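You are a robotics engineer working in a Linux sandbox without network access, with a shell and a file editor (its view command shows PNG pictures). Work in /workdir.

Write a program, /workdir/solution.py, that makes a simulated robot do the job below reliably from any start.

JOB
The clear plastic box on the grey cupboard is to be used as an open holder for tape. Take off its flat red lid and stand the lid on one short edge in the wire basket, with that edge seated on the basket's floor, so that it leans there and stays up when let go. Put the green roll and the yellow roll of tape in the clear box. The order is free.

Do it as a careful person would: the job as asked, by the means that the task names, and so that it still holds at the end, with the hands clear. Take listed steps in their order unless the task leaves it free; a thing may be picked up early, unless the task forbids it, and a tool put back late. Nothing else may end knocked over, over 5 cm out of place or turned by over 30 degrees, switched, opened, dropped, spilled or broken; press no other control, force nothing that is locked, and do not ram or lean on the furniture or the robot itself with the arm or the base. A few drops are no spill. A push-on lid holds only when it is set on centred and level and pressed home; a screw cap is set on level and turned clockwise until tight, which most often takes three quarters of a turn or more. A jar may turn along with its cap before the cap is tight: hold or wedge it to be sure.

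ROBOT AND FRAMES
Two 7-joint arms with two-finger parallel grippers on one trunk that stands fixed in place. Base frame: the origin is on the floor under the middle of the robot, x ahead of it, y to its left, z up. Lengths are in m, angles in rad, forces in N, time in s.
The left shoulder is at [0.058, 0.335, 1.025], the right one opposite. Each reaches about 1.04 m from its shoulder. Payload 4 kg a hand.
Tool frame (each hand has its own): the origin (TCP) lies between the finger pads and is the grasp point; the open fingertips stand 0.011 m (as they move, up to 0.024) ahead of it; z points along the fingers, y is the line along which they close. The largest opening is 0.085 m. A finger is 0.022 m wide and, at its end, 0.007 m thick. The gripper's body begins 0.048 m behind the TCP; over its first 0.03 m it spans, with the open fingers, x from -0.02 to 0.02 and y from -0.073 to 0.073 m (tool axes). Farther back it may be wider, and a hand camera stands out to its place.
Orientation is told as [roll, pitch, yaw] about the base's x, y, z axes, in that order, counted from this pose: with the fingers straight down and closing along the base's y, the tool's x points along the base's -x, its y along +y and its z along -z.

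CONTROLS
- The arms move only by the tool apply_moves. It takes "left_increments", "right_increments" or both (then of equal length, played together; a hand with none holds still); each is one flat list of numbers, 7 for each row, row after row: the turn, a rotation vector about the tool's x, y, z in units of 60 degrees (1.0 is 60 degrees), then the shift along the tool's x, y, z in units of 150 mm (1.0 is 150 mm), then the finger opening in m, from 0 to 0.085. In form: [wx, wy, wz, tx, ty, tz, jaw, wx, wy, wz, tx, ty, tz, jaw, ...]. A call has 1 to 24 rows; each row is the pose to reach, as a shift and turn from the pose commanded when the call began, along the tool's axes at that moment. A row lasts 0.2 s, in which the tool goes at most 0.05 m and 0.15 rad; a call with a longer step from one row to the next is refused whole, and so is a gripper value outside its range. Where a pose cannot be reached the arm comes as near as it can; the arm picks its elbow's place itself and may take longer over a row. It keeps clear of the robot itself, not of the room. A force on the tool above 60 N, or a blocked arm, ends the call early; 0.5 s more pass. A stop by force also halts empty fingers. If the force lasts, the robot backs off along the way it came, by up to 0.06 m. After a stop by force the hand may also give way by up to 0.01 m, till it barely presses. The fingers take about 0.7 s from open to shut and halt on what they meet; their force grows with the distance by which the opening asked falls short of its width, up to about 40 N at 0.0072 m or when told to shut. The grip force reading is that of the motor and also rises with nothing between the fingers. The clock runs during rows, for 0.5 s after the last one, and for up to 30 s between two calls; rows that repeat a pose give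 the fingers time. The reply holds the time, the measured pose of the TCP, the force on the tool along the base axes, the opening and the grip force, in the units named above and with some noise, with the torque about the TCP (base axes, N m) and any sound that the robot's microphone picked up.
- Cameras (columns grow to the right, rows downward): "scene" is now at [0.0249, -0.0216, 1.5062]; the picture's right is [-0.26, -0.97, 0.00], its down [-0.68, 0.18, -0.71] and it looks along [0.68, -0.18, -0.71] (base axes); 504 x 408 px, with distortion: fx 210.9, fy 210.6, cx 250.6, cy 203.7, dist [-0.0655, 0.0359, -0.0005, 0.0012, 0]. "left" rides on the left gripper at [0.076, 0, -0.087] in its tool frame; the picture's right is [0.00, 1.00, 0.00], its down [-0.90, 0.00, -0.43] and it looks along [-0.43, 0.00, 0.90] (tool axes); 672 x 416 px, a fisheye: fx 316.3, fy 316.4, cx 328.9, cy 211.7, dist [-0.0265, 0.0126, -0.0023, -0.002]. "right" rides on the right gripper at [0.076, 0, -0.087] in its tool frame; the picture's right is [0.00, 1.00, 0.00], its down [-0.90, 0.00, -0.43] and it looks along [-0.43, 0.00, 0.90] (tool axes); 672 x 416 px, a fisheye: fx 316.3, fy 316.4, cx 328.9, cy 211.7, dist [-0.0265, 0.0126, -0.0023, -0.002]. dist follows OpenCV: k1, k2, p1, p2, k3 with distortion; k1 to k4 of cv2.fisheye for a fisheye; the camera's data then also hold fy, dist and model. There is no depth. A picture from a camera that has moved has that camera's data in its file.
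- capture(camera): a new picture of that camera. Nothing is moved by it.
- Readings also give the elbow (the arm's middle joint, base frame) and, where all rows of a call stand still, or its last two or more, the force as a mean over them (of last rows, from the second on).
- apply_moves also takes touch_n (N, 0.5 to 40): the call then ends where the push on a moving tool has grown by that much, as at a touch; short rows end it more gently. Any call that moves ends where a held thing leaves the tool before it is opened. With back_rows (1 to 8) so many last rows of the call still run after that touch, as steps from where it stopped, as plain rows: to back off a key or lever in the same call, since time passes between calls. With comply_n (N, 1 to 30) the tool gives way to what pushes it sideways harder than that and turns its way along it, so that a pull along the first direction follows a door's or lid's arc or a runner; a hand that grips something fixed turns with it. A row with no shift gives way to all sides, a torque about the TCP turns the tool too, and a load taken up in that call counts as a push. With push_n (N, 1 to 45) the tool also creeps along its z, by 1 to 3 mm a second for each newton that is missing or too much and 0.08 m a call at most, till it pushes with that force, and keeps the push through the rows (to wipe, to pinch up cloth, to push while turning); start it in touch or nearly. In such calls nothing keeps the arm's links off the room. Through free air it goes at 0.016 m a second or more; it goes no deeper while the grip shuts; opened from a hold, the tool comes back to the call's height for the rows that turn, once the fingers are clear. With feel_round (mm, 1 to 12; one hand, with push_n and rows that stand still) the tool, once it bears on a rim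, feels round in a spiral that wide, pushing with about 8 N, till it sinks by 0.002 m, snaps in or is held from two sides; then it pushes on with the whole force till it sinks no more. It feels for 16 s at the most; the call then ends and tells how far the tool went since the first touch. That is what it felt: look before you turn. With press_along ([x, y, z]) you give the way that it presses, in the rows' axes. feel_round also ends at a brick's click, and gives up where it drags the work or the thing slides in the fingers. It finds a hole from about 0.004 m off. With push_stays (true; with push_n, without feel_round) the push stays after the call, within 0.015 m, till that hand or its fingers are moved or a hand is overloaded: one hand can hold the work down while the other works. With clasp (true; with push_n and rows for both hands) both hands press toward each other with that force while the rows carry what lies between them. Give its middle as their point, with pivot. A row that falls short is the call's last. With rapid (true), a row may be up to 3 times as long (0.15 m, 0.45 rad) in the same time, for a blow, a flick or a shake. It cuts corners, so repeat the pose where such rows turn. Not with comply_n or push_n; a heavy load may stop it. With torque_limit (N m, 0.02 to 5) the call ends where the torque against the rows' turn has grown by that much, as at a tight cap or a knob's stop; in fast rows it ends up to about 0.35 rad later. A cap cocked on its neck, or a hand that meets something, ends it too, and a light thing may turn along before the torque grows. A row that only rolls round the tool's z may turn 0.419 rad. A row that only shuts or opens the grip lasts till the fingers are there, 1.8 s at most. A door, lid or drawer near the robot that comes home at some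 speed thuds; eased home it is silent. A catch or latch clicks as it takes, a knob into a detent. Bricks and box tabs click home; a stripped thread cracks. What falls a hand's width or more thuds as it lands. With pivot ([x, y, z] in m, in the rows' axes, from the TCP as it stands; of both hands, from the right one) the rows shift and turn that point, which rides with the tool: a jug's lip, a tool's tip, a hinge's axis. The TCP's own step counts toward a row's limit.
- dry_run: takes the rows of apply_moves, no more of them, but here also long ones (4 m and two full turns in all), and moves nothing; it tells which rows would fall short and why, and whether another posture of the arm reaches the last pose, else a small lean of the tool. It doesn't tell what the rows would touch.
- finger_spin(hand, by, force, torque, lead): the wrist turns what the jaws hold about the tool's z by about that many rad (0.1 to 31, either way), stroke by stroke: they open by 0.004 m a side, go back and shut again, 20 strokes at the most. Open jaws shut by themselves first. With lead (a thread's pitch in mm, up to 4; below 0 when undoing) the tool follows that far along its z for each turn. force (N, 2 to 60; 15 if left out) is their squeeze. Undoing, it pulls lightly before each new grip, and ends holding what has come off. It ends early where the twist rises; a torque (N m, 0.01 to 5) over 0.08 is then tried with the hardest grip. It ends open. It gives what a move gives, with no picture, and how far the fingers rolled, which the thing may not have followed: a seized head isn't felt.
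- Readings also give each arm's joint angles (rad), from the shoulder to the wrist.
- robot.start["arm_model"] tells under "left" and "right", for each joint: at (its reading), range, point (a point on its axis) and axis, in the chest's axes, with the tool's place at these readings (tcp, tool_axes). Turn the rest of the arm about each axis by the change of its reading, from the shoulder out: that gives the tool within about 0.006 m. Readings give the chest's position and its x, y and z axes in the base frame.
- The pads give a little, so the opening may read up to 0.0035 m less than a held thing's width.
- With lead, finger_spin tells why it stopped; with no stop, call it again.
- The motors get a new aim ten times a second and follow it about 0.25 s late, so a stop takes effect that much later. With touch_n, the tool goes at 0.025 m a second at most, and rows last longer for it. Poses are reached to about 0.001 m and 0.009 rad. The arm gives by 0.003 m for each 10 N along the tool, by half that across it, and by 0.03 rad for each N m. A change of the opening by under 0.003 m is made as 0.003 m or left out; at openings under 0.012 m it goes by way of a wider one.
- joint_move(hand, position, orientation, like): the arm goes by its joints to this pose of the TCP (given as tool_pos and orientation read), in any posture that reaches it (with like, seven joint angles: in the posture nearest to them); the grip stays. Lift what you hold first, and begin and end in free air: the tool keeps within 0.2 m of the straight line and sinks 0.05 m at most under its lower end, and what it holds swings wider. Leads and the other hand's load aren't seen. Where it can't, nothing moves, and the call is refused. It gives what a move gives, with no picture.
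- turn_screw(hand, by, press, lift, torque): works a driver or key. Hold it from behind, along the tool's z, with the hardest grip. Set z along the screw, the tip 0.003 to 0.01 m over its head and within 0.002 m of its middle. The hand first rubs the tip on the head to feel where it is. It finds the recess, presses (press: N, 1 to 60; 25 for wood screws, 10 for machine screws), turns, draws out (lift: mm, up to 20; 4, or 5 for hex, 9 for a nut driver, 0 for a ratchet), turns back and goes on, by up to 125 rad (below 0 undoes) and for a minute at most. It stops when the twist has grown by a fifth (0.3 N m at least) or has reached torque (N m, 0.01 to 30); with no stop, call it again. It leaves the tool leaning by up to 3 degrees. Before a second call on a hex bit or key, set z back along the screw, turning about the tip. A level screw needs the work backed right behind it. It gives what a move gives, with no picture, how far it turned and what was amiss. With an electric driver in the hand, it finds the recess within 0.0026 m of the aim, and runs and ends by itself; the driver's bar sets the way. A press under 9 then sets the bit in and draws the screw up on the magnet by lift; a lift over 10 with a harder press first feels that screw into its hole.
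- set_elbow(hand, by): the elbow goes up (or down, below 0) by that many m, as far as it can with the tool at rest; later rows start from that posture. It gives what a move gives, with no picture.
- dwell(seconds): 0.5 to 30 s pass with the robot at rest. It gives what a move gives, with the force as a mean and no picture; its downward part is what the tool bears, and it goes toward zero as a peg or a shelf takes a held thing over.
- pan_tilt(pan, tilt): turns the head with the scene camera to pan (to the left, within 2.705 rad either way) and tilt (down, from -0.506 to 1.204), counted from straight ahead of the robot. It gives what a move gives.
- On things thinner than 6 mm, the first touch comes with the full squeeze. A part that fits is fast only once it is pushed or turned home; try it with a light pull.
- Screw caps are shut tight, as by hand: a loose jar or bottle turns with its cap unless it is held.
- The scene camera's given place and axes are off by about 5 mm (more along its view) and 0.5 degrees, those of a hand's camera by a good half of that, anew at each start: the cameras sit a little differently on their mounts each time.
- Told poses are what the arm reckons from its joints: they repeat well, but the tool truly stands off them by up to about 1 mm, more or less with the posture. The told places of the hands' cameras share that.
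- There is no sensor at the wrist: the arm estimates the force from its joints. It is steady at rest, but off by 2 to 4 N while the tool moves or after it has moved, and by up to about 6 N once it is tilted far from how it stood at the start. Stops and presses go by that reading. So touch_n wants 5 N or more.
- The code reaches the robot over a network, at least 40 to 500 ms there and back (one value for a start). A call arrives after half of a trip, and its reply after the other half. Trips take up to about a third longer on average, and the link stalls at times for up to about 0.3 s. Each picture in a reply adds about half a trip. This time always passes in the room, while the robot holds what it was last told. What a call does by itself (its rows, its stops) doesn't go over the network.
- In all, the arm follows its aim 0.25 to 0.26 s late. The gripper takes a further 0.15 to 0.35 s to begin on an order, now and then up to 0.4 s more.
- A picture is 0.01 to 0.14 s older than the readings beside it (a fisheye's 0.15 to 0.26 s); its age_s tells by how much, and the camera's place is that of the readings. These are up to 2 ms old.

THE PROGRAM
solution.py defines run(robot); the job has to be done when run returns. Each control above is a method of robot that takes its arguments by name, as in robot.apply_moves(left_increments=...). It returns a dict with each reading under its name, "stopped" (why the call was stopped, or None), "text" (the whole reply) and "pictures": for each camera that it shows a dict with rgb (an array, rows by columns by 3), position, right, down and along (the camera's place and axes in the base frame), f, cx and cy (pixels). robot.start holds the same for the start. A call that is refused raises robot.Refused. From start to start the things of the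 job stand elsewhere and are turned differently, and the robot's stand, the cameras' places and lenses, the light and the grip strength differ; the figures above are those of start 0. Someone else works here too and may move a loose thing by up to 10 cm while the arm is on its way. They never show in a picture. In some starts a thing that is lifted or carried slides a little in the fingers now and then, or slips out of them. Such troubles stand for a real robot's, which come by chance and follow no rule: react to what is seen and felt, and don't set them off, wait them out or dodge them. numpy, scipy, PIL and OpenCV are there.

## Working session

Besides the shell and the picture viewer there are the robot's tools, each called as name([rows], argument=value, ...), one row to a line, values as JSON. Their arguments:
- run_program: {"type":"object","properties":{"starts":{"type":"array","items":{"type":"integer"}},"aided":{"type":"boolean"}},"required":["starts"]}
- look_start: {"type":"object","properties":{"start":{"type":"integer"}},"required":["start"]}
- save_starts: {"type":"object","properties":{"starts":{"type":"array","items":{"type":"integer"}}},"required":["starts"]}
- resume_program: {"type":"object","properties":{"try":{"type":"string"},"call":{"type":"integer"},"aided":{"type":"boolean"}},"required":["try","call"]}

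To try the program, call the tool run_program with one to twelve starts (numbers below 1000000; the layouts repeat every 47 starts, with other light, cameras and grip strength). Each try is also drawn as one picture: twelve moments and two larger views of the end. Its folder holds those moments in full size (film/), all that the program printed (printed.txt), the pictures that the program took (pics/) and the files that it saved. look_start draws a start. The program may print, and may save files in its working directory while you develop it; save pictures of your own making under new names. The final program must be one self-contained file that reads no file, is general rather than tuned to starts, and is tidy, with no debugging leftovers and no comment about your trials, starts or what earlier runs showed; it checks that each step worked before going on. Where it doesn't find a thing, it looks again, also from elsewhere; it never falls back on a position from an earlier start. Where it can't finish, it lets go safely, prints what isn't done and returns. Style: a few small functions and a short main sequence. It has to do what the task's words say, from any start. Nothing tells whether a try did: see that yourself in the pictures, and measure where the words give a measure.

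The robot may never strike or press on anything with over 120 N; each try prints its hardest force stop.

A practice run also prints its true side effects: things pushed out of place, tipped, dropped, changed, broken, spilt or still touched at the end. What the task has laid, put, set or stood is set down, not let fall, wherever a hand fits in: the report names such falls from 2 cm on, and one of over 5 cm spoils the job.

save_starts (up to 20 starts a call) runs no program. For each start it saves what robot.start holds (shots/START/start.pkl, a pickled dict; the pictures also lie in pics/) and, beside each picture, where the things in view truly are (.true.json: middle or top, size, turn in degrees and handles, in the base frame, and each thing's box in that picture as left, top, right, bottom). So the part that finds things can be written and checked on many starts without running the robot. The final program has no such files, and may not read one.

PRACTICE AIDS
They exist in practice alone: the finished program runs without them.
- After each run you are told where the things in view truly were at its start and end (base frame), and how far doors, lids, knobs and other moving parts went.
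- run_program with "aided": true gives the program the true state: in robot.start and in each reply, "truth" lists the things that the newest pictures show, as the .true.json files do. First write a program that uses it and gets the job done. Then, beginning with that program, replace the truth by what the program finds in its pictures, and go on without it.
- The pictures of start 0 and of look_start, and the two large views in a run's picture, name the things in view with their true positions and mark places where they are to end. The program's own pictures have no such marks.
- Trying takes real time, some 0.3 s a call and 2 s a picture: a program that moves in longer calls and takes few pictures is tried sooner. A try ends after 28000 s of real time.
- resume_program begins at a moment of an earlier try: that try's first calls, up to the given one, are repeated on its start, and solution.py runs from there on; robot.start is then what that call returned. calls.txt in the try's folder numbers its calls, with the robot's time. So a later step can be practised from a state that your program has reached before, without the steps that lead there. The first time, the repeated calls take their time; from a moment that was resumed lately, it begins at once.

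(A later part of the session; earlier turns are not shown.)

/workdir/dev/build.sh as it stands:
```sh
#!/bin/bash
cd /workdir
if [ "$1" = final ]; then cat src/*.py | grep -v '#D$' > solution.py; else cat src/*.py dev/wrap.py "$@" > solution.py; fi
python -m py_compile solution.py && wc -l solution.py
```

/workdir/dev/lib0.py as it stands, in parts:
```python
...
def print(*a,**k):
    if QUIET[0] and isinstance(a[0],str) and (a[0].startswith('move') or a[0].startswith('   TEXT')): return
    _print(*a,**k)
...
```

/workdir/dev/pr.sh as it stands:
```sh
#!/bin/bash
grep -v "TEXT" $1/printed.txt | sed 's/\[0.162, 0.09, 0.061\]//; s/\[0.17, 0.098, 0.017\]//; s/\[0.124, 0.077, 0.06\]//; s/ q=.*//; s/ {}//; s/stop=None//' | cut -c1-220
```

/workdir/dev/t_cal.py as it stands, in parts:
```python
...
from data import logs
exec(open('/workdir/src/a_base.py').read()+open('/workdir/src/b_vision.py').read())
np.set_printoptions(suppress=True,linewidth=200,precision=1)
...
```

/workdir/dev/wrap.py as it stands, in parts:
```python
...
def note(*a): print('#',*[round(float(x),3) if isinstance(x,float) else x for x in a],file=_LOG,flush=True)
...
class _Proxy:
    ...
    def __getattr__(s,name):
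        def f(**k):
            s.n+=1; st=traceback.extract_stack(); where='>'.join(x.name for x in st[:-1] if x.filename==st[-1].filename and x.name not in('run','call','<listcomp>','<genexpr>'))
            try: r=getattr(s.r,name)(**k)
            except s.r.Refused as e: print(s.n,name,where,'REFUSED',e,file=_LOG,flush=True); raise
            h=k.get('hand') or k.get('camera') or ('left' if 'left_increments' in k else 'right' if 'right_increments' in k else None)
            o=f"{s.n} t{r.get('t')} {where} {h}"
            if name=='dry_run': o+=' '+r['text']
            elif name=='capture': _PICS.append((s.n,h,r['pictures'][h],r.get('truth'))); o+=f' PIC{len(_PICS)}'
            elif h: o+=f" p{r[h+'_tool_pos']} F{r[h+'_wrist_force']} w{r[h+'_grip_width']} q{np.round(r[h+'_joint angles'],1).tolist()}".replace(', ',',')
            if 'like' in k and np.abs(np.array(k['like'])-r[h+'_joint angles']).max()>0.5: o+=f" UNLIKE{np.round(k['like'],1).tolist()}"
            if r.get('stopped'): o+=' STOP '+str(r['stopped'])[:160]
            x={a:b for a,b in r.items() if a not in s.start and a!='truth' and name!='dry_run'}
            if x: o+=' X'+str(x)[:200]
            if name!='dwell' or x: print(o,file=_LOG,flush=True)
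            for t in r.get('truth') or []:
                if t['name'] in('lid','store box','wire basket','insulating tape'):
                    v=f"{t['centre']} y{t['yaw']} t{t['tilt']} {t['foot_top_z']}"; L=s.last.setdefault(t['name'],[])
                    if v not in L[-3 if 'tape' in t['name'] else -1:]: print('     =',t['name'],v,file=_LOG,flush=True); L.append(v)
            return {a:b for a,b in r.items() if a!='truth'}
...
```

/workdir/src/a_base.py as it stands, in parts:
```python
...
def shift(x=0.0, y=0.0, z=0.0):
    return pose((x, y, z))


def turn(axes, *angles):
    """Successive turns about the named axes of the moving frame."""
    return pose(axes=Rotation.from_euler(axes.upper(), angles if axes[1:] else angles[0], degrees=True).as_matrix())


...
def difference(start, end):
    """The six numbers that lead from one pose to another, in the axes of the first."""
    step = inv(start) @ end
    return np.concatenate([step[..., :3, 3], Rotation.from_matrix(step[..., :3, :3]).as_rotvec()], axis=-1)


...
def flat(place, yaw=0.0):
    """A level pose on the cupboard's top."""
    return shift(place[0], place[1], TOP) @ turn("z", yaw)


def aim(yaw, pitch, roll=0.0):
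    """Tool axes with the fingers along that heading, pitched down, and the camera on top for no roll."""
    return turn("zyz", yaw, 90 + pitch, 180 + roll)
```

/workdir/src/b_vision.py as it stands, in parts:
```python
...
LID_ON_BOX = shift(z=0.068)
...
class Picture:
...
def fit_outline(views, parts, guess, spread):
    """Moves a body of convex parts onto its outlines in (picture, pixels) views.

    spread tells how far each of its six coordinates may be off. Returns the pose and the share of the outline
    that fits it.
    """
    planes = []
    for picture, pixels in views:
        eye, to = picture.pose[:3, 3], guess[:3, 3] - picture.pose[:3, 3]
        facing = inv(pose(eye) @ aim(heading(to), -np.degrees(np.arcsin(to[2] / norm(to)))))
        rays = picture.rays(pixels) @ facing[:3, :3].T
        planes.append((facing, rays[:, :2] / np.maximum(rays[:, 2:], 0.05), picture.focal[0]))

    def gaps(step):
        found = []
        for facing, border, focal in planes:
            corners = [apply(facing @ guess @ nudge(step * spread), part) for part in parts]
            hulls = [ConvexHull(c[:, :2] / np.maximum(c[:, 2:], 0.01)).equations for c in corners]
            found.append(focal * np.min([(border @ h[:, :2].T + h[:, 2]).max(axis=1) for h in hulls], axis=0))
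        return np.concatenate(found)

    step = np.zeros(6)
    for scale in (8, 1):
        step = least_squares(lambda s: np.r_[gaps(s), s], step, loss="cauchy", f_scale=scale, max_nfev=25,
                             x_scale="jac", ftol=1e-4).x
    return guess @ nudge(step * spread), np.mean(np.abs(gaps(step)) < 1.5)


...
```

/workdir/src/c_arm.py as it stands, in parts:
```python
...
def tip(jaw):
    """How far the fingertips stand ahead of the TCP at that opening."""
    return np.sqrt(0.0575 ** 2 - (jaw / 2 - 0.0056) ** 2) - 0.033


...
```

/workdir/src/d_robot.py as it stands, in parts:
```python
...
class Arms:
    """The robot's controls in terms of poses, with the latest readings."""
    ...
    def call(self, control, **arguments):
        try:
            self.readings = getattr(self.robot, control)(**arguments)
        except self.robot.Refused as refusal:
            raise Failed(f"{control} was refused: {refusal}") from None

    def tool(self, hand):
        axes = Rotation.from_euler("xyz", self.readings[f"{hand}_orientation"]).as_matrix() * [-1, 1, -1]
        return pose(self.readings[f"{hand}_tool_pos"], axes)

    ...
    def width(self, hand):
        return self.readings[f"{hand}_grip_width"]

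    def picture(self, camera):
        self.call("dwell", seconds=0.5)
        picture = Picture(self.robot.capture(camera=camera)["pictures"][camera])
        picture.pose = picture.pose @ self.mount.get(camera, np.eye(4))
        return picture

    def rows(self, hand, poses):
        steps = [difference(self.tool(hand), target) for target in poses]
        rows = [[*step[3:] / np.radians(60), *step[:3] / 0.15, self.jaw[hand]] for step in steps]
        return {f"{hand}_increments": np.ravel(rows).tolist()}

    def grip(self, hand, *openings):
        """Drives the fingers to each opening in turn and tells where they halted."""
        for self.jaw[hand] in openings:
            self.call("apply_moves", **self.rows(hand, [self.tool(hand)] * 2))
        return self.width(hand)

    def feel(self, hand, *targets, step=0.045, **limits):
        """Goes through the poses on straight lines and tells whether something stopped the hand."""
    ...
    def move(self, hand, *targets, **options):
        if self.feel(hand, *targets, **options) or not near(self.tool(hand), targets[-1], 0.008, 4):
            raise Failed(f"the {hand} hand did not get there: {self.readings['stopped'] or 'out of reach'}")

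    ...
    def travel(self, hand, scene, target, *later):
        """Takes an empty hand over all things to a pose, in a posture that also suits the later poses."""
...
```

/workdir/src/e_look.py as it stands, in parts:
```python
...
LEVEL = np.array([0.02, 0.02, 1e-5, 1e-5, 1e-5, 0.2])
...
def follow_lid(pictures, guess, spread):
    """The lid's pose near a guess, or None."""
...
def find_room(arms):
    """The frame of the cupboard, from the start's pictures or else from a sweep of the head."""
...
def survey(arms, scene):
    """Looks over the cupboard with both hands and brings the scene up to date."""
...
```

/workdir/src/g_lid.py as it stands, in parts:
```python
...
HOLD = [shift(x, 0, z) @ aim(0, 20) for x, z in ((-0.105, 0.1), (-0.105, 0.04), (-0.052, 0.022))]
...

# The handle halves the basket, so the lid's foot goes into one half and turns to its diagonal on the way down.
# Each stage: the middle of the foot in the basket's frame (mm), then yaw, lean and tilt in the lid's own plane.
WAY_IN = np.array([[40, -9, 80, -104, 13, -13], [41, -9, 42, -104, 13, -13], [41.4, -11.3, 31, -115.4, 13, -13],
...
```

run_program(starts=[2,7,30], aided=true)

```text
start 2: the program ran to its end; ended at 77 s after 36 calls; force stops 0; side effects: store box/cap is still touched; picture: runs/029_start2/film.png
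truly, at the start (base frame, m): store box middle [0.777, -0.028, 0.83], turned 41.0 degrees; lid middle [0.777, -0.028, 0.859], turned 41.0 degrees; wire basket middle [0.961, 0.015, 0.83], turned 94.0 degrees; insulating tape middle [0.62, 0.018, 0.809], turned -17.0 degrees; insulating tape middle [0.538, -0.137, 0.809], turned -170.0 degrees
truly, at the end (base frame, m): store box middle [0.777, -0.026, 0.84], turned 42.0 degrees; lid middle [0.778, -0.027, 0.87], turned 42.0 degrees; wire basket middle [0.961, 0.015, 0.83], turned 94.0 degrees; insulating tape middle [0.62, 0.018, 0.809], turned -17.0 degrees; insulating tape middle [0.538, -0.137, 0.809], turned -170.0 degrees; cleaner timer dial middle [0.95, 0.246, 0.862], turned to 0.0 degrees (shut 0.0, open 150.0); ultrasonic cleaner middle [1.034, 0.209, 0.861], turned -139.0 degrees; ultrasonic cleaner cord middle [1.087, 0.032, 0.836]; cleaner lid middle [1.04, 0.203, 0.926], turned to -0.0 degrees (shut 0.0, open 105.0); ultrasonic cleaner plug middle [1.103, -0.021, 0.98], turned -139.0 degrees
truly, parts that move: cleaner timer dial turns from 0 (shut) to 150 (open) degrees: 0 at the start, 0 to 0 on the way, 0 at the end; cleaner lid turns from 0 (shut) to 105 (open) degrees: -0 at the start, -0 to -0 on the way, -0 at the end; right low cupboard door turns from 0 (shut) to 108 (open) degrees: 0 at the start, 0 to 0 on the way, 0 at the end
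EXC Failed('the right hand did not get there: out of reach')

start 7: the program ran to its end; ended at 57 s after 28 calls; force stops 0; side effects: store box is still touched; store box/cap is still touched; picture: runs/029_start7/film.png
truly, at the start (base frame, m): store box middle [0.8, -0.098, 0.83], turned 39.0 degrees; lid middle [0.8, -0.098, 0.859], turned 39.0 degrees; wire basket middle [0.922, -0.018, 0.83], turned 129.0 degrees; insulating tape middle [0.644, -0.02, 0.809], turned -10.0 degrees; insulating tape middle [0.537, -0.09, 0.809], turned -110.0 degrees
truly, at the end (base frame, m): store box middle [0.803, -0.102, 0.83], turned 39.0 degrees; lid middle [0.803, -0.102, 0.859], turned 39.0 degrees; wire basket middle [0.922, -0.018, 0.83], turned 129.0 degrees; insulating tape middle [0.644, -0.02, 0.809], turned -10.0 degrees; insulating tape middle [0.537, -0.09, 0.809], turned -110.0 degrees; buffed ring middle [0.806, 0.071, 0.801], turned 149.0 degrees; buffed ring middle [0.839, 0.083, 0.801], turned 49.0 degrees; cleaner timer dial middle [0.98, 0.171, 0.862], turned to 0.0 degrees (shut 0.0, open 150.0); ultrasonic cleaner middle [1.064, 0.132, 0.861], turned -141.0 degrees; ultrasonic cleaner cord middle [1.111, -0.047, 0.836]; cleaner lid middle [1.069, 0.125, 0.926], turned to -0.0 degrees (shut 0.0, open 105.0); ultrasonic cleaner plug middle [1.125, -0.101, 0.98], turned -141.0 degrees
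truly, parts that move: cleaner timer dial turns from 0 (shut) to 150 (open) degrees: 0 at the start, 0 to 0 on the way, 0 at the end; cleaner lid turns from 0 (shut) to 105 (open) degrees: -0 at the start, -0 to -0 on the way, -0 at the end; right low cupboard door turns from 0 (shut) to 108 (open) degrees: 0 at the start, 0 to 0 on the way, 0 at the end
EXC Failed('the fingers missed the lid')

start 30: the program ran to its end; ended at 85 s after 36 calls; force stops 0; side effects: store box/cap is still touched; picture: runs/029_start30/film.png
truly, at the start (base frame, m): store box middle [0.831, -0.104, 0.83], turned 40.0 degrees; lid middle [0.831, -0.104, 0.859], turned 40.0 degrees; wire basket middle [0.926, 0.017, 0.83], turned -140.0 degrees; insulating tape middle [0.65, -0.04, 0.809], turned -151.0 degrees; insulating tape middle [0.59, -0.174, 0.809], turned 155.0 degrees
truly, at the end (base frame, m): store box middle [0.833, -0.105, 0.83], turned 40.0 degrees; lid middle [0.833, -0.104, 0.875], turned 41.0 degrees; wire basket middle [0.926, 0.017, 0.83], turned -140.0 degrees; insulating tape middle [0.65, -0.04, 0.809], turned -151.0 degrees; insulating tape middle [0.59, -0.174, 0.809], turned 155.0 degrees; cleaner timer dial middle [1.01, 0.166, 0.862], turned to 0.0 degrees (shut 0.0, open 150.0); ultrasonic cleaner middle [1.094, 0.127, 0.861], turned -140.0 degrees; ultrasonic cleaner cord middle [1.142, -0.052, 0.836]; cleaner lid middle [1.099, 0.121, 0.926], turned to -0.0 degrees (shut 0.0, open 105.0); ultrasonic cleaner plug middle [1.157, -0.105, 0.98], turned -140.0 degrees
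truly, parts that move: cleaner lid turns from 0 (shut) to 105 (open) degrees: -0 at the start, -0 to -0 on the way, -0 at the end; cleaner timer dial turns from 0 (shut) to 150 (open) degrees: 0 at the start, 0 to 0 on the way, 0 at the end
EXC NameError("name 'MEETINGS' is not defined")
```

```bash
cd /workdir; cat > dev/tr.sh <<'E'
#!/bin/bash
sed 's/move_lid>//; s/>move>feel/>mv/; s/np.float64//g; s/array//g' /workdir/runs/$1/trace.txt | cut -c1-${2:-190}
E
chmod +x dev/tr.sh; dev/tr.sh 029_start2 | grep -v '^  File\|^    [a-z^]'; dev/tr.sh 029_start7 | sed -n '/^17 /,/Traceback/p'
```

```text
# spot red [(([ 0.8028, -0.0279]), (1.0))]
# spot red [(([ 0.791, -0.036]), (0.5179856115107914))]
# spot red [(([ 0.7767, -0.0306]), (0.8071428571428572))]
1 t1.6 survey>look_at>travel>mv right p[0.402,-0.2229,1.1426] F[0.1,-0.1,0.1] w0.0853 q[-0.5,0.2,-1.0,1.4,0.2,1.6,2.7] X{'left_mean force': [0.01, 0.0, 0.01], 'right_mean force': [0.05, -0.1
     = store box [0.777, -0.028, 0.83] y41.0 t0 [0.8, 0.861]
     = lid [0.777, -0.028, 0.859] y41.0 t0 [0.851, 0.868]
     = wire basket [0.961, 0.015, 0.83] y94.0 t0 [0.8, 0.86]
     = insulating tape [0.62, 0.018, 0.809] y-17.0 t0 [0.8, 0.819]
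     = insulating tape [0.538, -0.137, 0.809] y-170.0 t0 [0.8, 0.819]
2 t7.5 survey>look_at>travel>swing right p[0.4911,-0.1749,1.0302] F[1.2,-1.1,-0.4] w0.0853 q[-1.1,0.1,-1.5,2.3,-1.0,-0.2,1.0]
3 t8.5 survey>look_at>travel>mv right p[0.4921,-0.1752,1.0304] F[0.5,-1.3,-0.1] w0.0853 q[-1.1,0.1,-1.5,2.3,-1.0,-0.1,1.1] X{"right joints allow a turn about the tool's z of": [4.538, -3.491
4 t9.4 survey>look_at>travel>mv left p[0.4368,0.1442,1.1246] F[-2.2,0.4,-0.3] w0.0853 q[-0.0,0.3,-0.7,1.3,0.2,1.6,2.5] X{'left_mean force': [-2.22, 0.4, -0.35], 'right_mean force': [0.56, -1
5 t10.3 survey>look_at>travel>rest>mv left p[0.4368,0.1442,1.1246] F[-2.2,0.4,-0.3] w0.0853 q[-0.0,0.3,-0.7,1.3,0.2,1.6,2.5] X{'left_mean force': [-2.21, 0.39, -0.34], 'right_mean force': [0
6 t18.3 survey>look_at>travel>rest>swing left p[0.5614,0.4762,1.1478] F[-1.2,-1.1,-1.1] w0.0853 q[-0.3,0.2,0.0,1.3,-0.0,1.2,0.0]
7 t23.6 survey>look_at>travel>swing left p[0.5615,0.4764,1.148] F[-2.0,-1.1,-1.0] w0.0853 q[-0.4,0.1,0.3,1.7,-1.0,1.0,1.5] UNLIKE[0.1, 0.5, -0.4, 1.6, -2.2, -0.2, 2.3]
8 t28.3 survey>look_at>travel>swing left p[0.7311,0.075,1.0302] F[-2.9,-0.4,-0.7] w0.0853 q[0.1,0.6,-0.4,1.6,-2.1,-0.2,2.2]
9 t29.1 survey>look_at>travel>mv left p[0.7314,0.0745,1.0305] F[-3.0,-1.5,-0.8] w0.0853 q[0.1,0.6,-0.4,1.6,-2.1,-0.2,2.2] X{"left joints allow a turn about the tool's z of": [1.047, -6.109]}
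10 t30.4 survey>picture None X{'left_mean force': [-2.95, -1.56, -0.77], 'right_mean force': [0.73, -2.0, -0.45]}
11 tNone survey>picture left PIC1 X{'taken': ''}
12 t31.9 survey>picture None X{'left_mean force': [-2.99, -1.59, -0.81], 'right_mean force': [0.75, -2.04, -0.47]}
13 tNone survey>picture right PIC2 X{'taken': ''}
# spot red [(([ 0.7772, -0.0285]), (0.7722222222222223))]
# spot red [(([ 0.7783, -0.0265]), (1.0))]
# basket [0.9592 0.0158] 93.0 2.1963427
# spot green [(([0.6183, 0.0166]), (0.5102040816326531))]
# spot green [(([0.6202, 0.0185]), (0.8679245283018868))]
# spot yellow []
# spot yellow [(([ 0.5386, -0.1364]), (1.0))]
14 t34.5 take_off_lid>travel>mv right p[0.4921,-0.1754,1.0304] F[0.8,-2.1,-0.5] w0.0853 q[-1.1,0.1,-1.5,2.3,-1.0,-0.1,1.1] X{'left_mean force': [-2.99, -1.67, -0.81], 'right_mean force': [0.
15 t40.8 take_off_lid>travel>swing right p[0.6984,-0.0949,1.0293] F[-0.8,-2.2,-0.5] w0.0853 q[-0.2,0.6,-0.4,1.9,0.9,-0.6,-0.4]
16 t42.1 take_off_lid>travel>mv right p[0.6993,-0.0952,0.8994] F[1.0,-2.8,0.5] w0.0853 q[-0.1,0.9,-0.3,1.9,0.7,-0.8,-0.1] X{"right joints allow a turn about the tool's z of": [5.934, -5.411]
17 t43.3 take_off_lid>picture None X{'left_mean force': [-3.11, -1.2, -0.93], 'right_mean force': [0.2, -2.86, 0.21]}
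18 tNone take_off_lid>picture left PIC3 X{'taken': ''}
# spot red [(([ 0.7781, -0.0292]), (0.778393351800554))]
19 t48.3 take_off_lid>mv right p[0.7227,-0.0781,0.8264] F[0.7,-2.8,-0.4] w0.0853 q[-0.0,1.1,-0.2,1.8,0.7,-0.9,-0.0] X{"right joints allow a turn about the tool's z of": [5.76, -5.061]}
20 t50.0 take_off_lid>mv right p[0.7384,-0.0636,0.8208] F[-1.7,-2.1,3.9] w0.0853 q[0.0,1.1,-0.2,1.7,0.7,-0.8,-0.0] X{"right joints allow a turn about the tool's z of": [5.76, -5.061]}
21 t52.2 take_off_lid>grip right p[0.7383,-0.063,0.8212] F[-0.6,-2.7,2.3] w0.0771 q[0.0,1.1,-0.2,1.7,0.7,-0.8,-0.0] X{'left_mean force': [-2.38, -1.14, -1.18], 'right_mean force': [-0.85, -2
     = store box [0.778, -0.028, 0.83] y41.0 t0 [0.8, 0.861]
     = lid [0.778, -0.028, 0.859] y41.0 t0 [0.851, 0.868]
22 t53.4 take_off_lid>picture None X{'left_mean force': [-2.36, -1.12, -1.16], 'right_mean force': [-0.36, -2.58, 2.8]}
23 tNone take_off_lid>picture left PIC4 X{'taken': ''}
# follow 0.78 [ 0.8911 -0.5601  0.0004  0.      0.     -0.2486] [ 0.7791 -0.029   0.8568]
# box by grip [ 1.3729 -1.2931 -1.7635  0.3776 -0.0982 -0.2845]
24 t55.6 take_off_lid>grip left p[0.7311,0.0746,1.0308] F[-2.4,-1.1,-1.1] w0.0304 q[0.1,0.6,-0.4,1.6,-2.1,-0.2,2.2] X{'left_mean force': [-2.34, -1.07, -1.1], 'right_mean force': [-0.33, -2.
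25 t56.5 take_off_lid>travel>mv left p[0.7312,0.0746,1.0307] F[-2.3,-1.1,-1.0] w0.0304 q[0.1,0.6,-0.4,1.6,-2.1,-0.2,2.2] X{'left_mean force': [-2.34, -1.11, -1.08], 'right_mean force': [-0.3
26 t60.8 take_off_lid>travel>swing left p[0.7146,0.0447,1.0769] F[-3.1,-0.9,-2.0] w0.0304 q[-0.1,0.7,-0.3,1.8,-2.1,0.8,1.1]
27 t62.5 take_off_lid>travel>mv left p[0.7147,0.0442,0.8665] F[-2.3,-0.9,-2.5] w0.0304 q[-0.0,1.1,-0.2,1.8,-2.3,1.1,1.5] X{"left joints allow a turn about the tool's z of": [2.793, -6.283]}
28 t63.6 take_off_lid>picture None X{'left_mean force': [-2.9, -0.89, -2.11], 'right_mean force': [-0.22, -2.54, 3.18]}
29 tNone take_off_lid>picture left PIC5 X{'taken': ''}
# follow 0.757 [-1.4564 -5.4513  1.8249  0.0001  0.0001  0.    ] [ 0.7816 -0.0341  0.8586]
30 t65.9 take_off_lid>mv left p[0.7345,0.0222,0.8605] F[-2.3,-0.8,-1.6] w0.0304 q[0.0,1.1,-0.2,1.7,-2.3,1.0,1.5] X{"left joints allow a turn about the tool's z of": [2.793, -6.283]}
31 t67.6 take_off_lid>grip left p[0.7346,0.0221,0.8632] F[-2.2,-0.3,2.8] w0.0171 q[0.0,1.1,-0.2,1.7,-2.3,1.0,1.5] X{'left_mean force': [-2.36, -0.43, 1.08], 'right_mean force': [0.18, -2.45,
32 t69.9 take_off_lid>mv left p[0.7347,0.0234,0.8708] F[-0.3,0.7,-12.3] w0.0177 q[0.0,1.1,-0.2,1.7,-2.3,1.0,1.5] X{"left joints allow a turn about the tool's z of": [2.793, -6.109]}
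     = store box [0.779, -0.026, 0.837] y41.0 t1 [0.805, 0.87]
     = lid [0.779, -0.027, 0.866] y41.0 t1 [0.856, 0.877]
33 t71.1 take_off_lid>picture None X{'left_mean force': [-0.2, 0.84, -12.44], 'right_mean force': [-3.22, -2.44, 9.65]}
     = store box [0.779, -0.026, 0.838] y41.0 t1 [0.805, 0.87]
     = lid [0.779, -0.027, 0.867] y41.0 t1 [0.856, 0.878]
34 tNone take_off_lid>picture left PIC6 X{'taken': ''}
     = store box [0.779, -0.026, 0.838] y41.0 t1 [0.805, 0.871]
35 t74.4 take_off_lid>grip right p[0.7382,-0.0613,0.8316] F[-0.4,-2.2,-0.6] w0.0853 q[-0.0,1.1,-0.3,1.7,0.7,-0.9,-0.1] X{'left_mean force': [-1.97, -1.04, -2.57], 'right_mean force': [-0.28,
     = store box [0.778, -0.026, 0.841] y42.0 t3 [0.808, 0.874]
     = lid [0.778, -0.027, 0.87] y42.0 t3 [0.858, 0.881]
36 t77.1 take_off_lid>mv right p[0.6995,-0.0979,0.8865] F[-0.2,-1.5,-0.6] w0.0853 q[-0.1,0.9,-0.2,1.9,0.7,-0.8,-0.0] X{"right joints allow a turn about the tool's z of": [5.934, -5.236]}
     = store box [0.777, -0.026, 0.84] y42.0 t3 [0.807, 0.874]
     = lid [0.778, -0.027, 0.869] y42.0 t3 [0.858, 0.881]
Traceback (most recent call last):
<run_path>.Failed: the right hand did not get there: out of reach
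# cpu 3.092
17 t39.0 take_off_lid>mv right p[0.761,-0.1309,0.8219] F[-2.6,-1.0,-0.5] w0.0853 q[-0.1,1.1,-0.2,1.7,0.8,-0.8,-0.1] X{"right joints allow a turn about the tool's z of": [5.934, -5.061]}
18 t41.0 take_off_lid>grip right p[0.7614,-0.1313,0.8219] F[-1.9,-0.7,-1.0] w0.0775 q[-0.1,1.1,-0.2,1.7,0.8,-0.8,-0.1] X{'left_mean force': [1.87, 1.91, 1.0], 'right_mean force': [-1.93, -0.
     = store box [0.801, -0.098, 0.83] y40.0 t0 [0.8, 0.861]
     = lid [0.801, -0.098, 0.859] y40.0 t0 [0.851, 0.868]
19 t42.2 take_off_lid>picture None X{'left_mean force': [1.86, 1.91, 0.99], 'right_mean force': [-1.8, -0.61, -1.05]}
20 tNone take_off_lid>picture left PIC4 X{'taken': ''}
# follow 0.889 [ 0.1461 -0.2084 -0.0022  0.     -0.      0.1379] [ 0.8019 -0.0978  0.8595]
# box by grip [-0.2651  0.0632 -0.4495 -0.4965  0.0727  0.0141]
21 t44.4 take_off_lid>grip left p[0.7328,0.008,1.031] F[1.8,1.9,1.0] w0.0305 q[0.2,0.6,-0.4,1.5,-2.2,-0.3,2.4] X{'left_mean force': [1.87, 1.92, 0.98], 'right_mean force': [-1.81, -0.67, -1.
     = store box [0.801, -0.099, 0.83] y40.0 t0 [0.8, 0.861]
     = lid [0.801, -0.099, 0.859] y40.0 t0 [0.851, 0.868]
22 t45.3 take_off_lid>travel>mv left p[0.7328,0.008,1.0309] F[1.8,1.9,1.0] w0.0305 q[0.2,0.6,-0.4,1.5,-2.2,-0.3,2.4] X{'left_mean force': [1.85, 1.91, 0.96], 'right_mean force': [-1.75, -0.7
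23 t50.0 take_off_lid>travel>swing left p[0.7399,-0.0224,1.0766] F[1.6,3.4,0.0] w0.0305 q[0.0,0.7,-0.3,1.6,-2.2,0.7,1.1]
24 t51.7 take_off_lid>travel>mv left p[0.7397,-0.0229,0.8691] F[1.3,2.6,0.9] w0.0305 q[0.1,1.1,-0.2,1.6,-2.4,1.0,1.4] X{"left joints allow a turn about the tool's z of": [2.793, -6.109]}
     = store box [0.801, -0.098, 0.83] y40.0 t0 [0.8, 0.861]
     = lid [0.801, -0.098, 0.859] y40.0 t0 [0.851, 0.868]
25 t52.9 take_off_lid>picture None X{'left_mean force': [1.45, 3.0, 0.66], 'right_mean force': [-1.0, -0.47, -1.43]}
26 tNone take_off_lid>picture left PIC5 X{'taken': ''}
# follow 0.788 [ -4.0339 -10.4201  -0.4881   0.0001  -0.0001  -0.    ] [ 0.8054 -0.1084  0.859 ]
27 t55.1 take_off_lid>mv left p[0.7576,-0.0451,0.8623] F[1.1,3.0,0.9] w0.0305 q[0.1,1.2,-0.2,1.5,-2.4,0.9,1.4] X{"left joints allow a turn about the tool's z of": [2.793, -6.109]}
     = store box [0.801, -0.099, 0.83] y40.0 t0 [0.8, 0.861]
     = lid [0.801, -0.099, 0.859] y40.0 t0 [0.851, 0.868]
28 t57.0 take_off_lid>grip left p[0.7589,-0.0437,0.8693] F[0.2,3.2,1.4] w0.0 q[0.1,1.2,-0.2,1.5,-2.4,0.9,1.4] STOP stopped in row 2 (left hand): the held thing left the tool; the commanded p
     = store box [0.803, -0.102, 0.83] y39.0 t0 [0.8, 0.861]
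     = lid [0.803, -0.102, 0.859] y39.0 t0 [0.851, 0.868]
Traceback (most recent call last):
```

```bash
cd /workdir && bash dev/pr.sh runs/010_start13 | cut -c1-150 | grep -v basket | sed -n '14,62p'; cat runs/030* 2>/dev/null; dev/tr.sh 029_start30 130| sed -n '/take_off_lid>grip right/,/Traceback/p' | grep -v 'picture None'
```

```text
move left t=30.1 p=[ 0.7169 -0.027   0.864 ] err=0.0013 ae=0.005 F=[5.3, 4.7, 2.6] T=[0.17, 0.39, -1.05] w=0.03 gf=0.0 
       store box [0.78, -0.093, 0.83]  yaw 43.0 tilt 0 [0.8, 0.861]
       lid [0.78, -0.093, 0.86]  yaw 43.0 tilt 0 [0.851, 0.868]
move left t=32.0 p=[ 0.7373 -0.0488  0.8634] err=0.0008 ae=0.004 F=[4.2, 4.3, 2.8] T=[0.07, 0.48, -0.99] w=0.03 gf=0.0 
       store box [0.78, -0.093, 0.83]  yaw 43.0 tilt 0 [0.8, 0.861]
       lid [0.78, -0.093, 0.86]  yaw 43.0 tilt 0 [0.851, 0.868]
move left t=34.3 p=[ 0.7374 -0.0489  0.8638] err=0.0011 ae=0.003 F=[1.6, 6.3, 1.2] T=[0.17, 0.24, -1.02] w=0.0181 gf=41.3 
       store box [0.781, -0.093, 0.832]  yaw 42.0 tilt 0 [0.801, 0.862]
       lid [0.781, -0.094, 0.861]  yaw 42.0 tilt 1 [0.852, 0.87]
move left t=36.1 p=[ 0.7378 -0.0488  0.8665] err=0.0011 ae=0.005 F=[3.9, 6.0, -3.7] T=[0.29, 0.25, -1.22] w=0.0181 gf=40.5 
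   other [-3.0, -2.9, 5.9] [0.52, 0.22, -0.42] []
       store box [0.781, -0.093, 0.834]  yaw 43.0 tilt 1 [0.803, 0.865]
       lid [0.781, -0.093, 0.863]  yaw 43.0 tilt 1 [0.853, 0.873]
move left t=37.6 p=[ 0.7374 -0.0487  0.8692] err=0.0007 ae=0.007 F=[5.5, 5.1, -7.9] T=[0.41, 0.02, -1.06] w=0.0181 gf=40.9 
   other [-3.7, -2.7, 7.1] [0.81, 0.17, -0.44] []
       store box [0.781, -0.093, 0.836]  yaw 43.0 tilt 1 [0.805, 0.868]
       lid [0.781, -0.093, 0.866]  yaw 43.0 tilt 1 [0.855, 0.876]
move left t=39.2 p=[ 0.7373 -0.0488  0.8726] err=0.0009 ae=0.007 F=[3.3, 5.3, -5.3] T=[0.22, 0.03, -1.05] w=0.0177 gf=40.7 
   other [-2.3, -1.2, 6.5] [0.55, 0.4, -0.58] []
       store box [0.781, -0.093, 0.836]  yaw 42.0 tilt 2 [0.802, 0.87]
       lid [0.781, -0.094, 0.868]  yaw 42.0 tilt 3 [0.857, 0.879]
move left t=40.8 p=[ 0.7373 -0.0482  0.8745] err=0.0007 ae=0.008 F=[3.8, 6.7, -7.1] T=[0.28, -0.01, -1.12] w=0.0177 gf=40.7 
   other [-3.5, -1.2, 8.7] [0.61, 0.4, -0.58] []
       store box [0.781, -0.092, 0.838]  yaw 43.0 tilt 2 [0.804, 0.872]
       lid [0.781, -0.093, 0.87]  yaw 43.0 tilt 3 [0.858, 0.881]
move left t=42.4 p=[ 0.7375 -0.0484  0.8761] err=0.0021 ae=0.008 F=[4.5, 7.1, -9.1] T=[0.35, 0.01, -1.17] w=0.0177 gf=40.7 
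   other [-2.3, -1.9, 10.4] [0.64, 0.53, -0.41] []
       store box [0.782, -0.093, 0.84]  yaw 42.0 tilt 3 [0.805, 0.874]
       lid [0.781, -0.094, 0.871]  yaw 43.0 tilt 3 [0.859, 0.883]
move left t=44.0 p=[ 0.7374 -0.0488  0.878 ] err=0.0032 ae=0.011 F=[5.7, 8.0, -11.3] T=[0.38, -0.02, -1.24] w=0.0177 gf=40.9 
   other [-4.9, -3.1, 12.4] [0.77, 0.47, -0.44] []
       store box [0.782, -0.092, 0.841]  yaw 43.0 tilt 3 [0.806, 0.876]
       lid [0.781, -0.094, 0.873]  yaw 43.0 tilt 3 [0.861, 0.885]
move left t=45.6 p=[ 0.738  -0.0487  0.8803] err=0.0040 ae=0.013 F=[4.9, 7.8, -11.8] T=[0.54, 0.2, -1.26] w=0.0177 gf=41.0 
   other [-5.1, -1.6, 14.3] [0.68, 0.48, -0.69] []
       store box [0.782, -0.092, 0.843]  yaw 43.0 tilt 3 [0.808, 0.879]
       lid [0.782, -0.094, 0.875]  yaw 43.0 tilt 3 [0.862, 0.887]
move left t=47.2 p=[ 0.7374 -0.0488  0.8815] err=0.0057 ae=0.016 F=[6.2, 7.6, -13.1] T=[0.52, 0.08, -1.17] w=0.0181 gf=40.9 
   other [-5.0, -1.9, 14.4] [0.76, 0.43, -0.5] []
       store box [0.782, -0.092, 0.844]  yaw 43.0 tilt 4 [0.808, 0.88]
       lid [0.781, -0.093, 0.876]  yaw 43.0 tilt 4 [0.863, 0.889]
       store box [0.782, -0.092, 0.844]  yaw 43.0 tilt 4 [0.808, 0.88]
       lid [0.781, -0.093, 0.876]  yaw 43.0 tilt 4 [0.863, 0.889]
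move left t=50.6 p=[ 0.7339 -0.0457  0.8908] err=0.0365 ae=0.107 F=[3.8, 6.5, -2.0] T=[0.16, 0.16, -1.0] w=0.0184 gf=40.8 stop=stopped in row 11 (left
       store box [0.778, -0.087, 0.849]  yaw 43.0 tilt 6 [0.81, 0.889]
       lid [0.778, -0.09, 0.881]  yaw 43.0 tilt 6 [0.865, 0.897]
21 t59.0 take_off_lid>grip right p[0.7912,-0.1397,0.8226] F[-0.3,-0.5,-0.6] w0.0778 q[-0.1,1.1,-0.2,1.6,0.9,-0.8,-0.2] X{'left_mea
     = store box [0.833, -0.105, 0.83] y41.0 t0 [0.8, 0.861]
     = lid [0.833, -0.105, 0.859] y41.0 t0 [0.851, 0.868]
     = store box [0.833, -0.105, 0.83] y40.0 t0 [0.8, 0.861]
     = lid [0.833, -0.105, 0.859] y40.0 t0 [0.851, 0.868]
23 tNone take_off_lid>picture left PIC4 X{'taken': ''}
     = store box [0.833, -0.105, 0.83] y41.0 t0 [0.8, 0.861]
     = lid [0.833, -0.105, 0.859] y41.0 t0 [0.851, 0.868]
# follow 0.836 [ 0.8856 -1.7657 -0.0013  0.      0.      0.8005] [ 0.8333 -0.107   0.8595]
# box by grip [ 0.145  -2.375  -1.3649 -0.3019  0.1882  0.2539]
24 t62.4 take_off_lid>grip left p[0.7779,0.0121,1.0305] F[2.9,-1.2,0.2] w0.0302 q[0.2,0.7,-0.3,1.3,0.6,0.3,-0.5] X{'left_mean forc
25 t63.3 take_off_lid>travel>mv left p[0.7779,0.0122,1.0306] F[2.9,-1.4,0.1] w0.0302 q[0.2,0.7,-0.3,1.3,0.6,0.3,-0.5] X{'left_mean
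26 t69.0 take_off_lid>travel>swing left p[0.7702,-0.0325,1.0759] F[1.8,-2.0,0.9] w0.0302 q[0.0,0.8,-0.3,1.5,1.0,-0.6,-2.1]
27 t70.7 take_off_lid>travel>mv left p[0.7692,-0.0319,0.8692] F[2.0,-3.4,1.6] w0.0302 q[0.1,1.2,-0.2,1.5,0.8,-0.9,-1.7] X{"left jo
29 tNone take_off_lid>picture left PIC5 X{'taken': ''}
     = store box [0.833, -0.105, 0.83] y40.0 t0 [0.8, 0.861]
     = lid [0.833, -0.105, 0.859] y40.0 t0 [0.851, 0.868]
# follow 0.65 [-1.2068 -5.8514  0.0354  0.0001  0.     -0.    ] [ 0.8361 -0.1122  0.8595]
30 t74.5 take_off_lid>mv left p[0.7886,-0.0555,0.8633] F[2.2,-2.2,0.4] w0.0302 q[0.1,1.2,-0.2,1.4,0.8,-0.8,-1.8] X{"left joints al
     = store box [0.833, -0.105, 0.83] y41.0 t0 [0.8, 0.861]
     = lid [0.833, -0.105, 0.859] y41.0 t0 [0.851, 0.868]
31 t76.2 take_off_lid>grip left p[0.7887,-0.0553,0.8637] F[2.1,-2.9,0.2] w0.0176 q[0.1,1.2,-0.2,1.4,0.8,-0.8,-1.8] X{'left_mean fo
     = lid [0.833, -0.105, 0.859] y40.0 t0 [0.851, 0.868]
32 t79.5 take_off_lid>mv left p[0.7888,-0.0547,0.8798] F[1.6,-3.5,0.9] w0.0173 q[0.1,1.2,-0.3,1.4,0.8,-0.8,-1.8] X{"left joints al
     = store box [0.833, -0.105, 0.831] y40.0 t0 [0.8, 0.861]
     = lid [0.833, -0.104, 0.875] y41.0 t1 [0.866, 0.884]
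34 tNone take_off_lid>picture left PIC6 X{'taken': ''}
35 t82.5 take_off_lid>grip right p[0.7915,-0.1391,0.8228] F[-0.1,-3.1,-1.0] w0.0853 q[-0.1,1.1,-0.2,1.6,0.9,-0.8,-0.2] X{'left_mea
     = store box [0.833, -0.105, 0.83] y40.0 t0 [0.8, 0.861]
36 t85.2 take_off_lid>mv right p[0.7534,-0.1758,0.9001] F[0.7,-2.6,0.6] w0.0853 q[-0.2,0.9,-0.2,1.8,1.0,-0.8,-0.3] X{"right joints
Traceback (most recent call last):
```

```bash
cd /workdir && python - <<'E'
s=open('src/b_vision.py').read()
s=s.replace('''        step = least_squares(lambda s: np.r_[gaps(s), s], step, loss="cauchy", f_scale=scale, max_nfev=25,
                             x_scale="jac", ftol=1e-4).x''','''        step = least_squares(lambda s: np.r_[scale * np.arctan(gaps(s) / scale), s], step, max_nfev=25,
                             x_scale="jac", ftol=1e-4).x''').replace("for scale in (8, 1):","for scale in (15, 4, 1.2):")
open('src/b_vision.py','w').write(s)
s=open('src/g_lid.py').read()
s=s.replace('''
# The handle halves''','''MEETINGS = np.array([shift(x, y, z) @ turn("zy", yaw, roll) for x, y, z, yaw, roll in product(
    (-0.28, -0.2, -0.12, -0.04), (0.04, 0.1, 0.16, 0.3), (0.15, 0.22), range(0, 360, 15), range(0, 360, 45))])

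# The handle halves''')
open('src/g_lid.py','w').write(s)
s=open('dev/wrap.py').read()
s=s.replace("a!='truth' and name!='dry_run'}","a not in('truth','taken') and 'mean force' not in a and 'joints allow' not in a and name!='dry_run'}")
s=s.replace('''if v not in L[-3 if 'tape' in t['name'] else -1:]: print('     =',t['name'],v,file=_LOG,flush=True); L.append(v)''','''w=np.r_[np.array(t['centre'])*1e3,t['yaw']*('tape' not in t['name']),t['tilt']]
                    if all(np.abs(w-o).max()>1.5 for o in L[-3 if 'tape' in t['name'] else -1:]) or (name=='capture' and t['name'] in TEST.get('always',())): print('     =',t['name'],v,file=_LOG,flush=True); L.append(w)
            if r.get('truth'): TEST['truth']={t['name']:t for t in r['truth']}''')
open('dev/wrap.py','w').write(s)
E
cat > dev/x1.py <<'E'
def _run(robot):
    arms=Arms(robot); scene={"room":find_room(arms)}; survey(arms,scene); box=scene['box']
    arms.travel("right",scene,*box@HOLD); arms.move("right",*box@HOLD[1:],step=0.005); arms.grip("right",0)
    lid0=follow_lid([arms.picture("left")],box@LID_ON_BOX,LEVEL); T=TEST['truth']['lid']; lid=flat(T['centre'],T['yaw'])@LID_ON_BOX
    note('RES seen',difference(lid,lid0)[:2]*1e3,'grip',difference(lid,arms.tool('right'))[1]*1e3)
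    arms.grip("left",0.03); first=True
    F=lambda h:np.array(arms.readings[h+'_wrist_force'])
    for pitch,x,depth in TRIALS:
        T=TEST['truth']['lid']; lid=flat(T['centre'],T['yaw'])@LID_ON_BOX
        pinch=shift(x,0.049-depth/1e3,-0.0175)@aim(-90,pitch,-90)@shift(0,0.0085,-tip(0.017))
        if first: arms.travel("left",scene,lid@pinch@shift(z=-0.03),lid@pinch); arms.picture('left')
        else: arms.move('left',lid@pinch@shift(z=-0.03))
        arms.move("left",lid@pinch,step=0.005); F0=F('left'); w=arms.grip('left',0); out=[]
        if w>0.012:
            for k in range(1,14 if first else 8):
                arms.call('apply_moves',**arms.rows('left',[shift(z=z)@arms.tool('left') for z in(0.0015,0.003,0.003)]))
                t=TEST['truth']; d=round((t['lid']['centre'][2]-t['store box']['centre'][2])*1e3)-29
                out.append(f"{-(F('left')-F0)[2]:.0f}N/{d}")
                if d>12 or arms.width('left')<0.01: break
            out.append(f"tilt {t['lid']['tilt']} box {t['store box']['foot_top_z']} w {arms.width('left')}")
            arms.call('apply_moves',**arms.rows('left',[shift(z=-0.003*j)@arms.tool('left') for j in range(1,k+1)]))
        note('RES',pitch,x,depth,'z',T['centre'][2],w,*out); first=False
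        arms.grip('left',0.03); arms.feel('left',lid@pinch@shift(z=-0.03),step=0.01)
TRIALS=[(18,-0.02,5),(18,-0.02,6),(18,-0.02,7),(18,-0.02,8),(18,-0.02,4),(18,-0.02,3),(10,0,4),(10,0,6),(10,0,7),(26,-0.04,5),(26,-0.04,7),(26,-0.04,8.5)]
E
dev/build.sh dev/x1.py
```

```text
936 solution.py
```

run_program(starts=[2,7], aided=true)

```text
start 2: the program ran to its end; ended at 273 s after 170 calls; force stops 0; side effects: store box is still touched; picture: runs/030_start2/film.png
truly, at the start (base frame, m): store box middle [0.777, -0.028, 0.83], turned 41.0 degrees; lid middle [0.777, -0.028, 0.859], turned 41.0 degrees; wire basket middle [0.961, 0.015, 0.83], turned 94.0 degrees; insulating tape middle [0.62, 0.018, 0.809], turned -17.0 degrees; insulating tape middle [0.538, -0.137, 0.809], turned -170.0 degrees
truly, at the end (base frame, m): store box middle [0.778, -0.028, 0.831], turned 41.0 degrees; lid middle [0.775, -0.025, 0.867], turned 41.0 degrees; wire basket middle [0.961, 0.015, 0.83], turned 94.0 degrees; insulating tape middle [0.62, 0.018, 0.809], turned -17.0 degrees; insulating tape middle [0.538, -0.137, 0.809], turned -170.0 degrees; buffed ring middle [0.778, 0.141, 0.801], turned 151.0 degrees; buffed ring middle [0.811, 0.155, 0.801], turned 51.0 degrees; buffed ring middle [0.829, 0.187, 0.801], turned -49.0 degrees; cleaner timer dial middle [0.95, 0.246, 0.862], turned to 0.0 degrees (shut 0.0, open 150.0); ultrasonic cleaner cord middle [1.087, 0.032, 0.836]; ultrasonic cleaner plug middle [1.103, -0.021, 0.98], turned -139.0 degrees; ultrasonic cleaner middle [1.034, 0.209, 0.861], turned -139.0 degrees; cleaner lid middle [1.04, 0.203, 0.926], turned to -0.0 degrees (shut 0.0, open 105.0); right low cupboard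 door middle [0.549, 0.083, 0.441], turned to 0.0 degrees (shut 0.0, open 108.0)
truly, parts that move: cleaner timer dial turns from 0 (shut) to 150 (open) degrees: 0 at the start, 0 to 0 on the way, 0 at the end; cleaner lid turns from 0 (shut) to 105 (open) degrees: -0 at the start, -0 to -0 on the way, -0 at the end; right low cupboard door turns from 0 (shut) to 108 (open) degrees: 0 at the start, 0 to 0 on the way, 0 at the end

start 7: the program ran to its end; ended at 267 s after 173 calls; force stops 0; side effects: store box is still touched; picture: runs/030_start7/film.png
truly, at the start (base frame, m): store box middle [0.8, -0.098, 0.83], turned 39.0 degrees; lid middle [0.8, -0.098, 0.859], turned 39.0 degrees; wire basket middle [0.922, -0.018, 0.83], turned 129.0 degrees; insulating tape middle [0.644, -0.02, 0.809], turned -10.0 degrees; insulating tape middle [0.537, -0.09, 0.809], turned -110.0 degrees
truly, at the end (base frame, m): store box middle [0.802, -0.099, 0.831], turned 40.0 degrees; lid middle [0.802, -0.099, 0.861], turned 40.0 degrees; wire basket middle [0.922, -0.018, 0.83], turned 129.0 degrees; insulating tape middle [0.644, -0.02, 0.809], turned -10.0 degrees; insulating tape middle [0.537, -0.09, 0.809], turned -110.0 degrees; buffed ring middle [0.806, 0.071, 0.801], turned 149.0 degrees; buffed ring middle [0.839, 0.083, 0.801], turned 49.0 degrees; buffed ring middle [0.858, 0.115, 0.801], turned -51.0 degrees; cleaner timer dial middle [0.98, 0.171, 0.862], turned to 0.0 degrees (shut 0.0, open 150.0); ultrasonic cleaner cord middle [1.111, -0.047, 0.836]; ultrasonic cleaner plug middle [1.125, -0.101, 0.98], turned -141.0 degrees; ultrasonic cleaner middle [1.064, 0.132, 0.861], turned -141.0 degrees; cleaner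 lid middle [1.069, 0.125, 0.926], turned to -0.0 degrees (shut 0.0, open 105.0)
truly, parts that move: cleaner timer dial turns from 0 (shut) to 150 (open) degrees: 0 at the start, 0 to 0 on the way, 0 at the end; cleaner lid turns from 0 (shut) to 105 (open) degrees: -0 at the start, -0 to -0 on the way, -0 at the end
```

```bash
cd /workdir && grep -h RES runs/030*/trace.txt
```

```text
# RES seen [-0.53    0.4021] grip 0.596
# RES 18 -0.02 5 z 0.859 0.018 4N/0 7N/0 8N/0 11N/0 13N/0 1N/12 1N/15 tilt 8 box [0.8, 0.861] w 0.0171
# RES 18 -0.02 6 z 0.866 0.019 -2N/8 -1N/8 -0N/9 1N/11 0N/13 tilt 3 box [0.8, 0.861] w 0.0177
# RES 18 -0.02 7 z 0.861 0.019 -1N/2 2N/3 6N/3 9N/3 10N/3 12N/3 14N/2 tilt 3 box [0.809, 0.876] w 0.0188
# RES 18 -0.02 8 z 0.861 0.019 -1N/2 1N/3 5N/3 8N/3 9N/3 11N/3 13N/3 tilt 2 box [0.809, 0.876] w 0.0188
# RES 18 -0.02 4 z 0.861 0.018 -1N/2 1N/3 4N/4 8N/3 9N/3 10N/4 11N/5 tilt 4 box [0.808, 0.873] w 0.018
# RES 18 -0.02 3 z 0.861 0.018 -1N/1 -0N/4 -0N/7 0N/10 -0N/13 tilt 1 box [0.801, 0.862] w 0.0177
# RES 10 0 4 z 0.861 0.017 -0N/1 1N/5 0N/8 -1N/11 0N/15 tilt 0 box [0.801, 0.862] w 0.0171
# RES 10 0 6 z 0.861 0.018 0N/1 2N/3 5N/4 7N/4 10N/4 11N/4 10N/6 tilt 3 box [0.807, 0.874] w 0.0177
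# RES 10 0 7 z 0.862 0.018 -0N/1 1N/3 4N/3 7N/3 9N/3 12N/3 13N/3 tilt 2 box [0.808, 0.878] w 0.0177
# RES 26 -0.04 5 z 0.862 0.02 -2N/2 -1N/3 4N/4 5N/5 6N/6 6N/7 -2N/10 tilt 14 box [0.8, 0.862] w 0.0177
# RES 26 -0.04 7 z 0.867 0.02 0N/7 2N/10 5N/10 8N/9 -2N/22 tilt 6 box [0.8, 0.861] w 0.0203
# RES 26 -0.04 8.5 z 0.867 0.02 1N/9 -0N/12 0N/15 tilt 8 box [0.801, 0.862] w 0.0203
# RES seen [1.2142 0.1313] grip -0.256
# RES 18 -0.02 5 z 0.859 0.018 2N/0 6N/1 8N/0 10N/0 -1N/23 tilt 1 box [0.8, 0.862] w 0.0184
# RES 18 -0.02 6 z 0.861 0.019 -0N/1 1N/3 4N/3 6N/3 8N/3 10N/3 12N/4 tilt 3 box [0.808, 0.873] w 0.0184
# RES 18 -0.02 7 z 0.861 0.019 -0N/1 2N/3 5N/3 8N/3 10N/3 12N/3 13N/3 tilt 3 box [0.808, 0.873] w 0.0189
# RES 18 -0.02 8 z 0.861 0.019 -0N/2 2N/3 6N/3 9N/3 10N/3 12N/2 14N/3 tilt 2 box [0.808, 0.874] w 0.0189
# RES 18 -0.02 4 z 0.861 0.018 -1N/1 -0N/3 0N/6 -0N/9 0N/12 1N/15 tilt 2 box [0.8, 0.862] w 0.0181
# RES 18 -0.02 3 z 0.861 0.018 -0N/1 2N/3 1N/7 2N/10 2N/12 2N/15 tilt 1 box [0.8, 0.861] w 0.0181
# RES 10 0 4 z 0.861 0.017 -0N/1 -0N/6 0N/8 1N/12 0N/15 tilt 0 box [0.8, 0.861] w 0.0173
# RES 10 0 6 z 0.861 0.018 0N/2 2N/3 5N/4 8N/5 9N/4 11N/4 12N/4 tilt 2 box [0.808, 0.874] w 0.0175
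# RES 10 0 7 z 0.861 0.018 0N/1 1N/4 5N/3 6N/3 8N/4 10N/3 12N/3 tilt 2 box [0.807, 0.874] w 0.0175
# RES 26 -0.04 5 z 0.862 0.02 -0N/2 2N/4 4N/4 6N/5 6N/6 8N/6 9N/7 tilt 6 box [0.805, 0.87] w 0.0189
# RES 26 -0.04 7 z 0.861 0.021 0N/1 2N/5 4N/4 7N/4 9N/4 10N/5 12N/4 tilt 1 box [0.808, 0.874] w 0.0205
# RES 26 -0.04 8.5 z 0.861 0.021 1N/3 3N/4 6N/4 9N/5 11N/5 12N/4 14N/5 tilt 1 box [0.809, 0.874] w 0.0205
```

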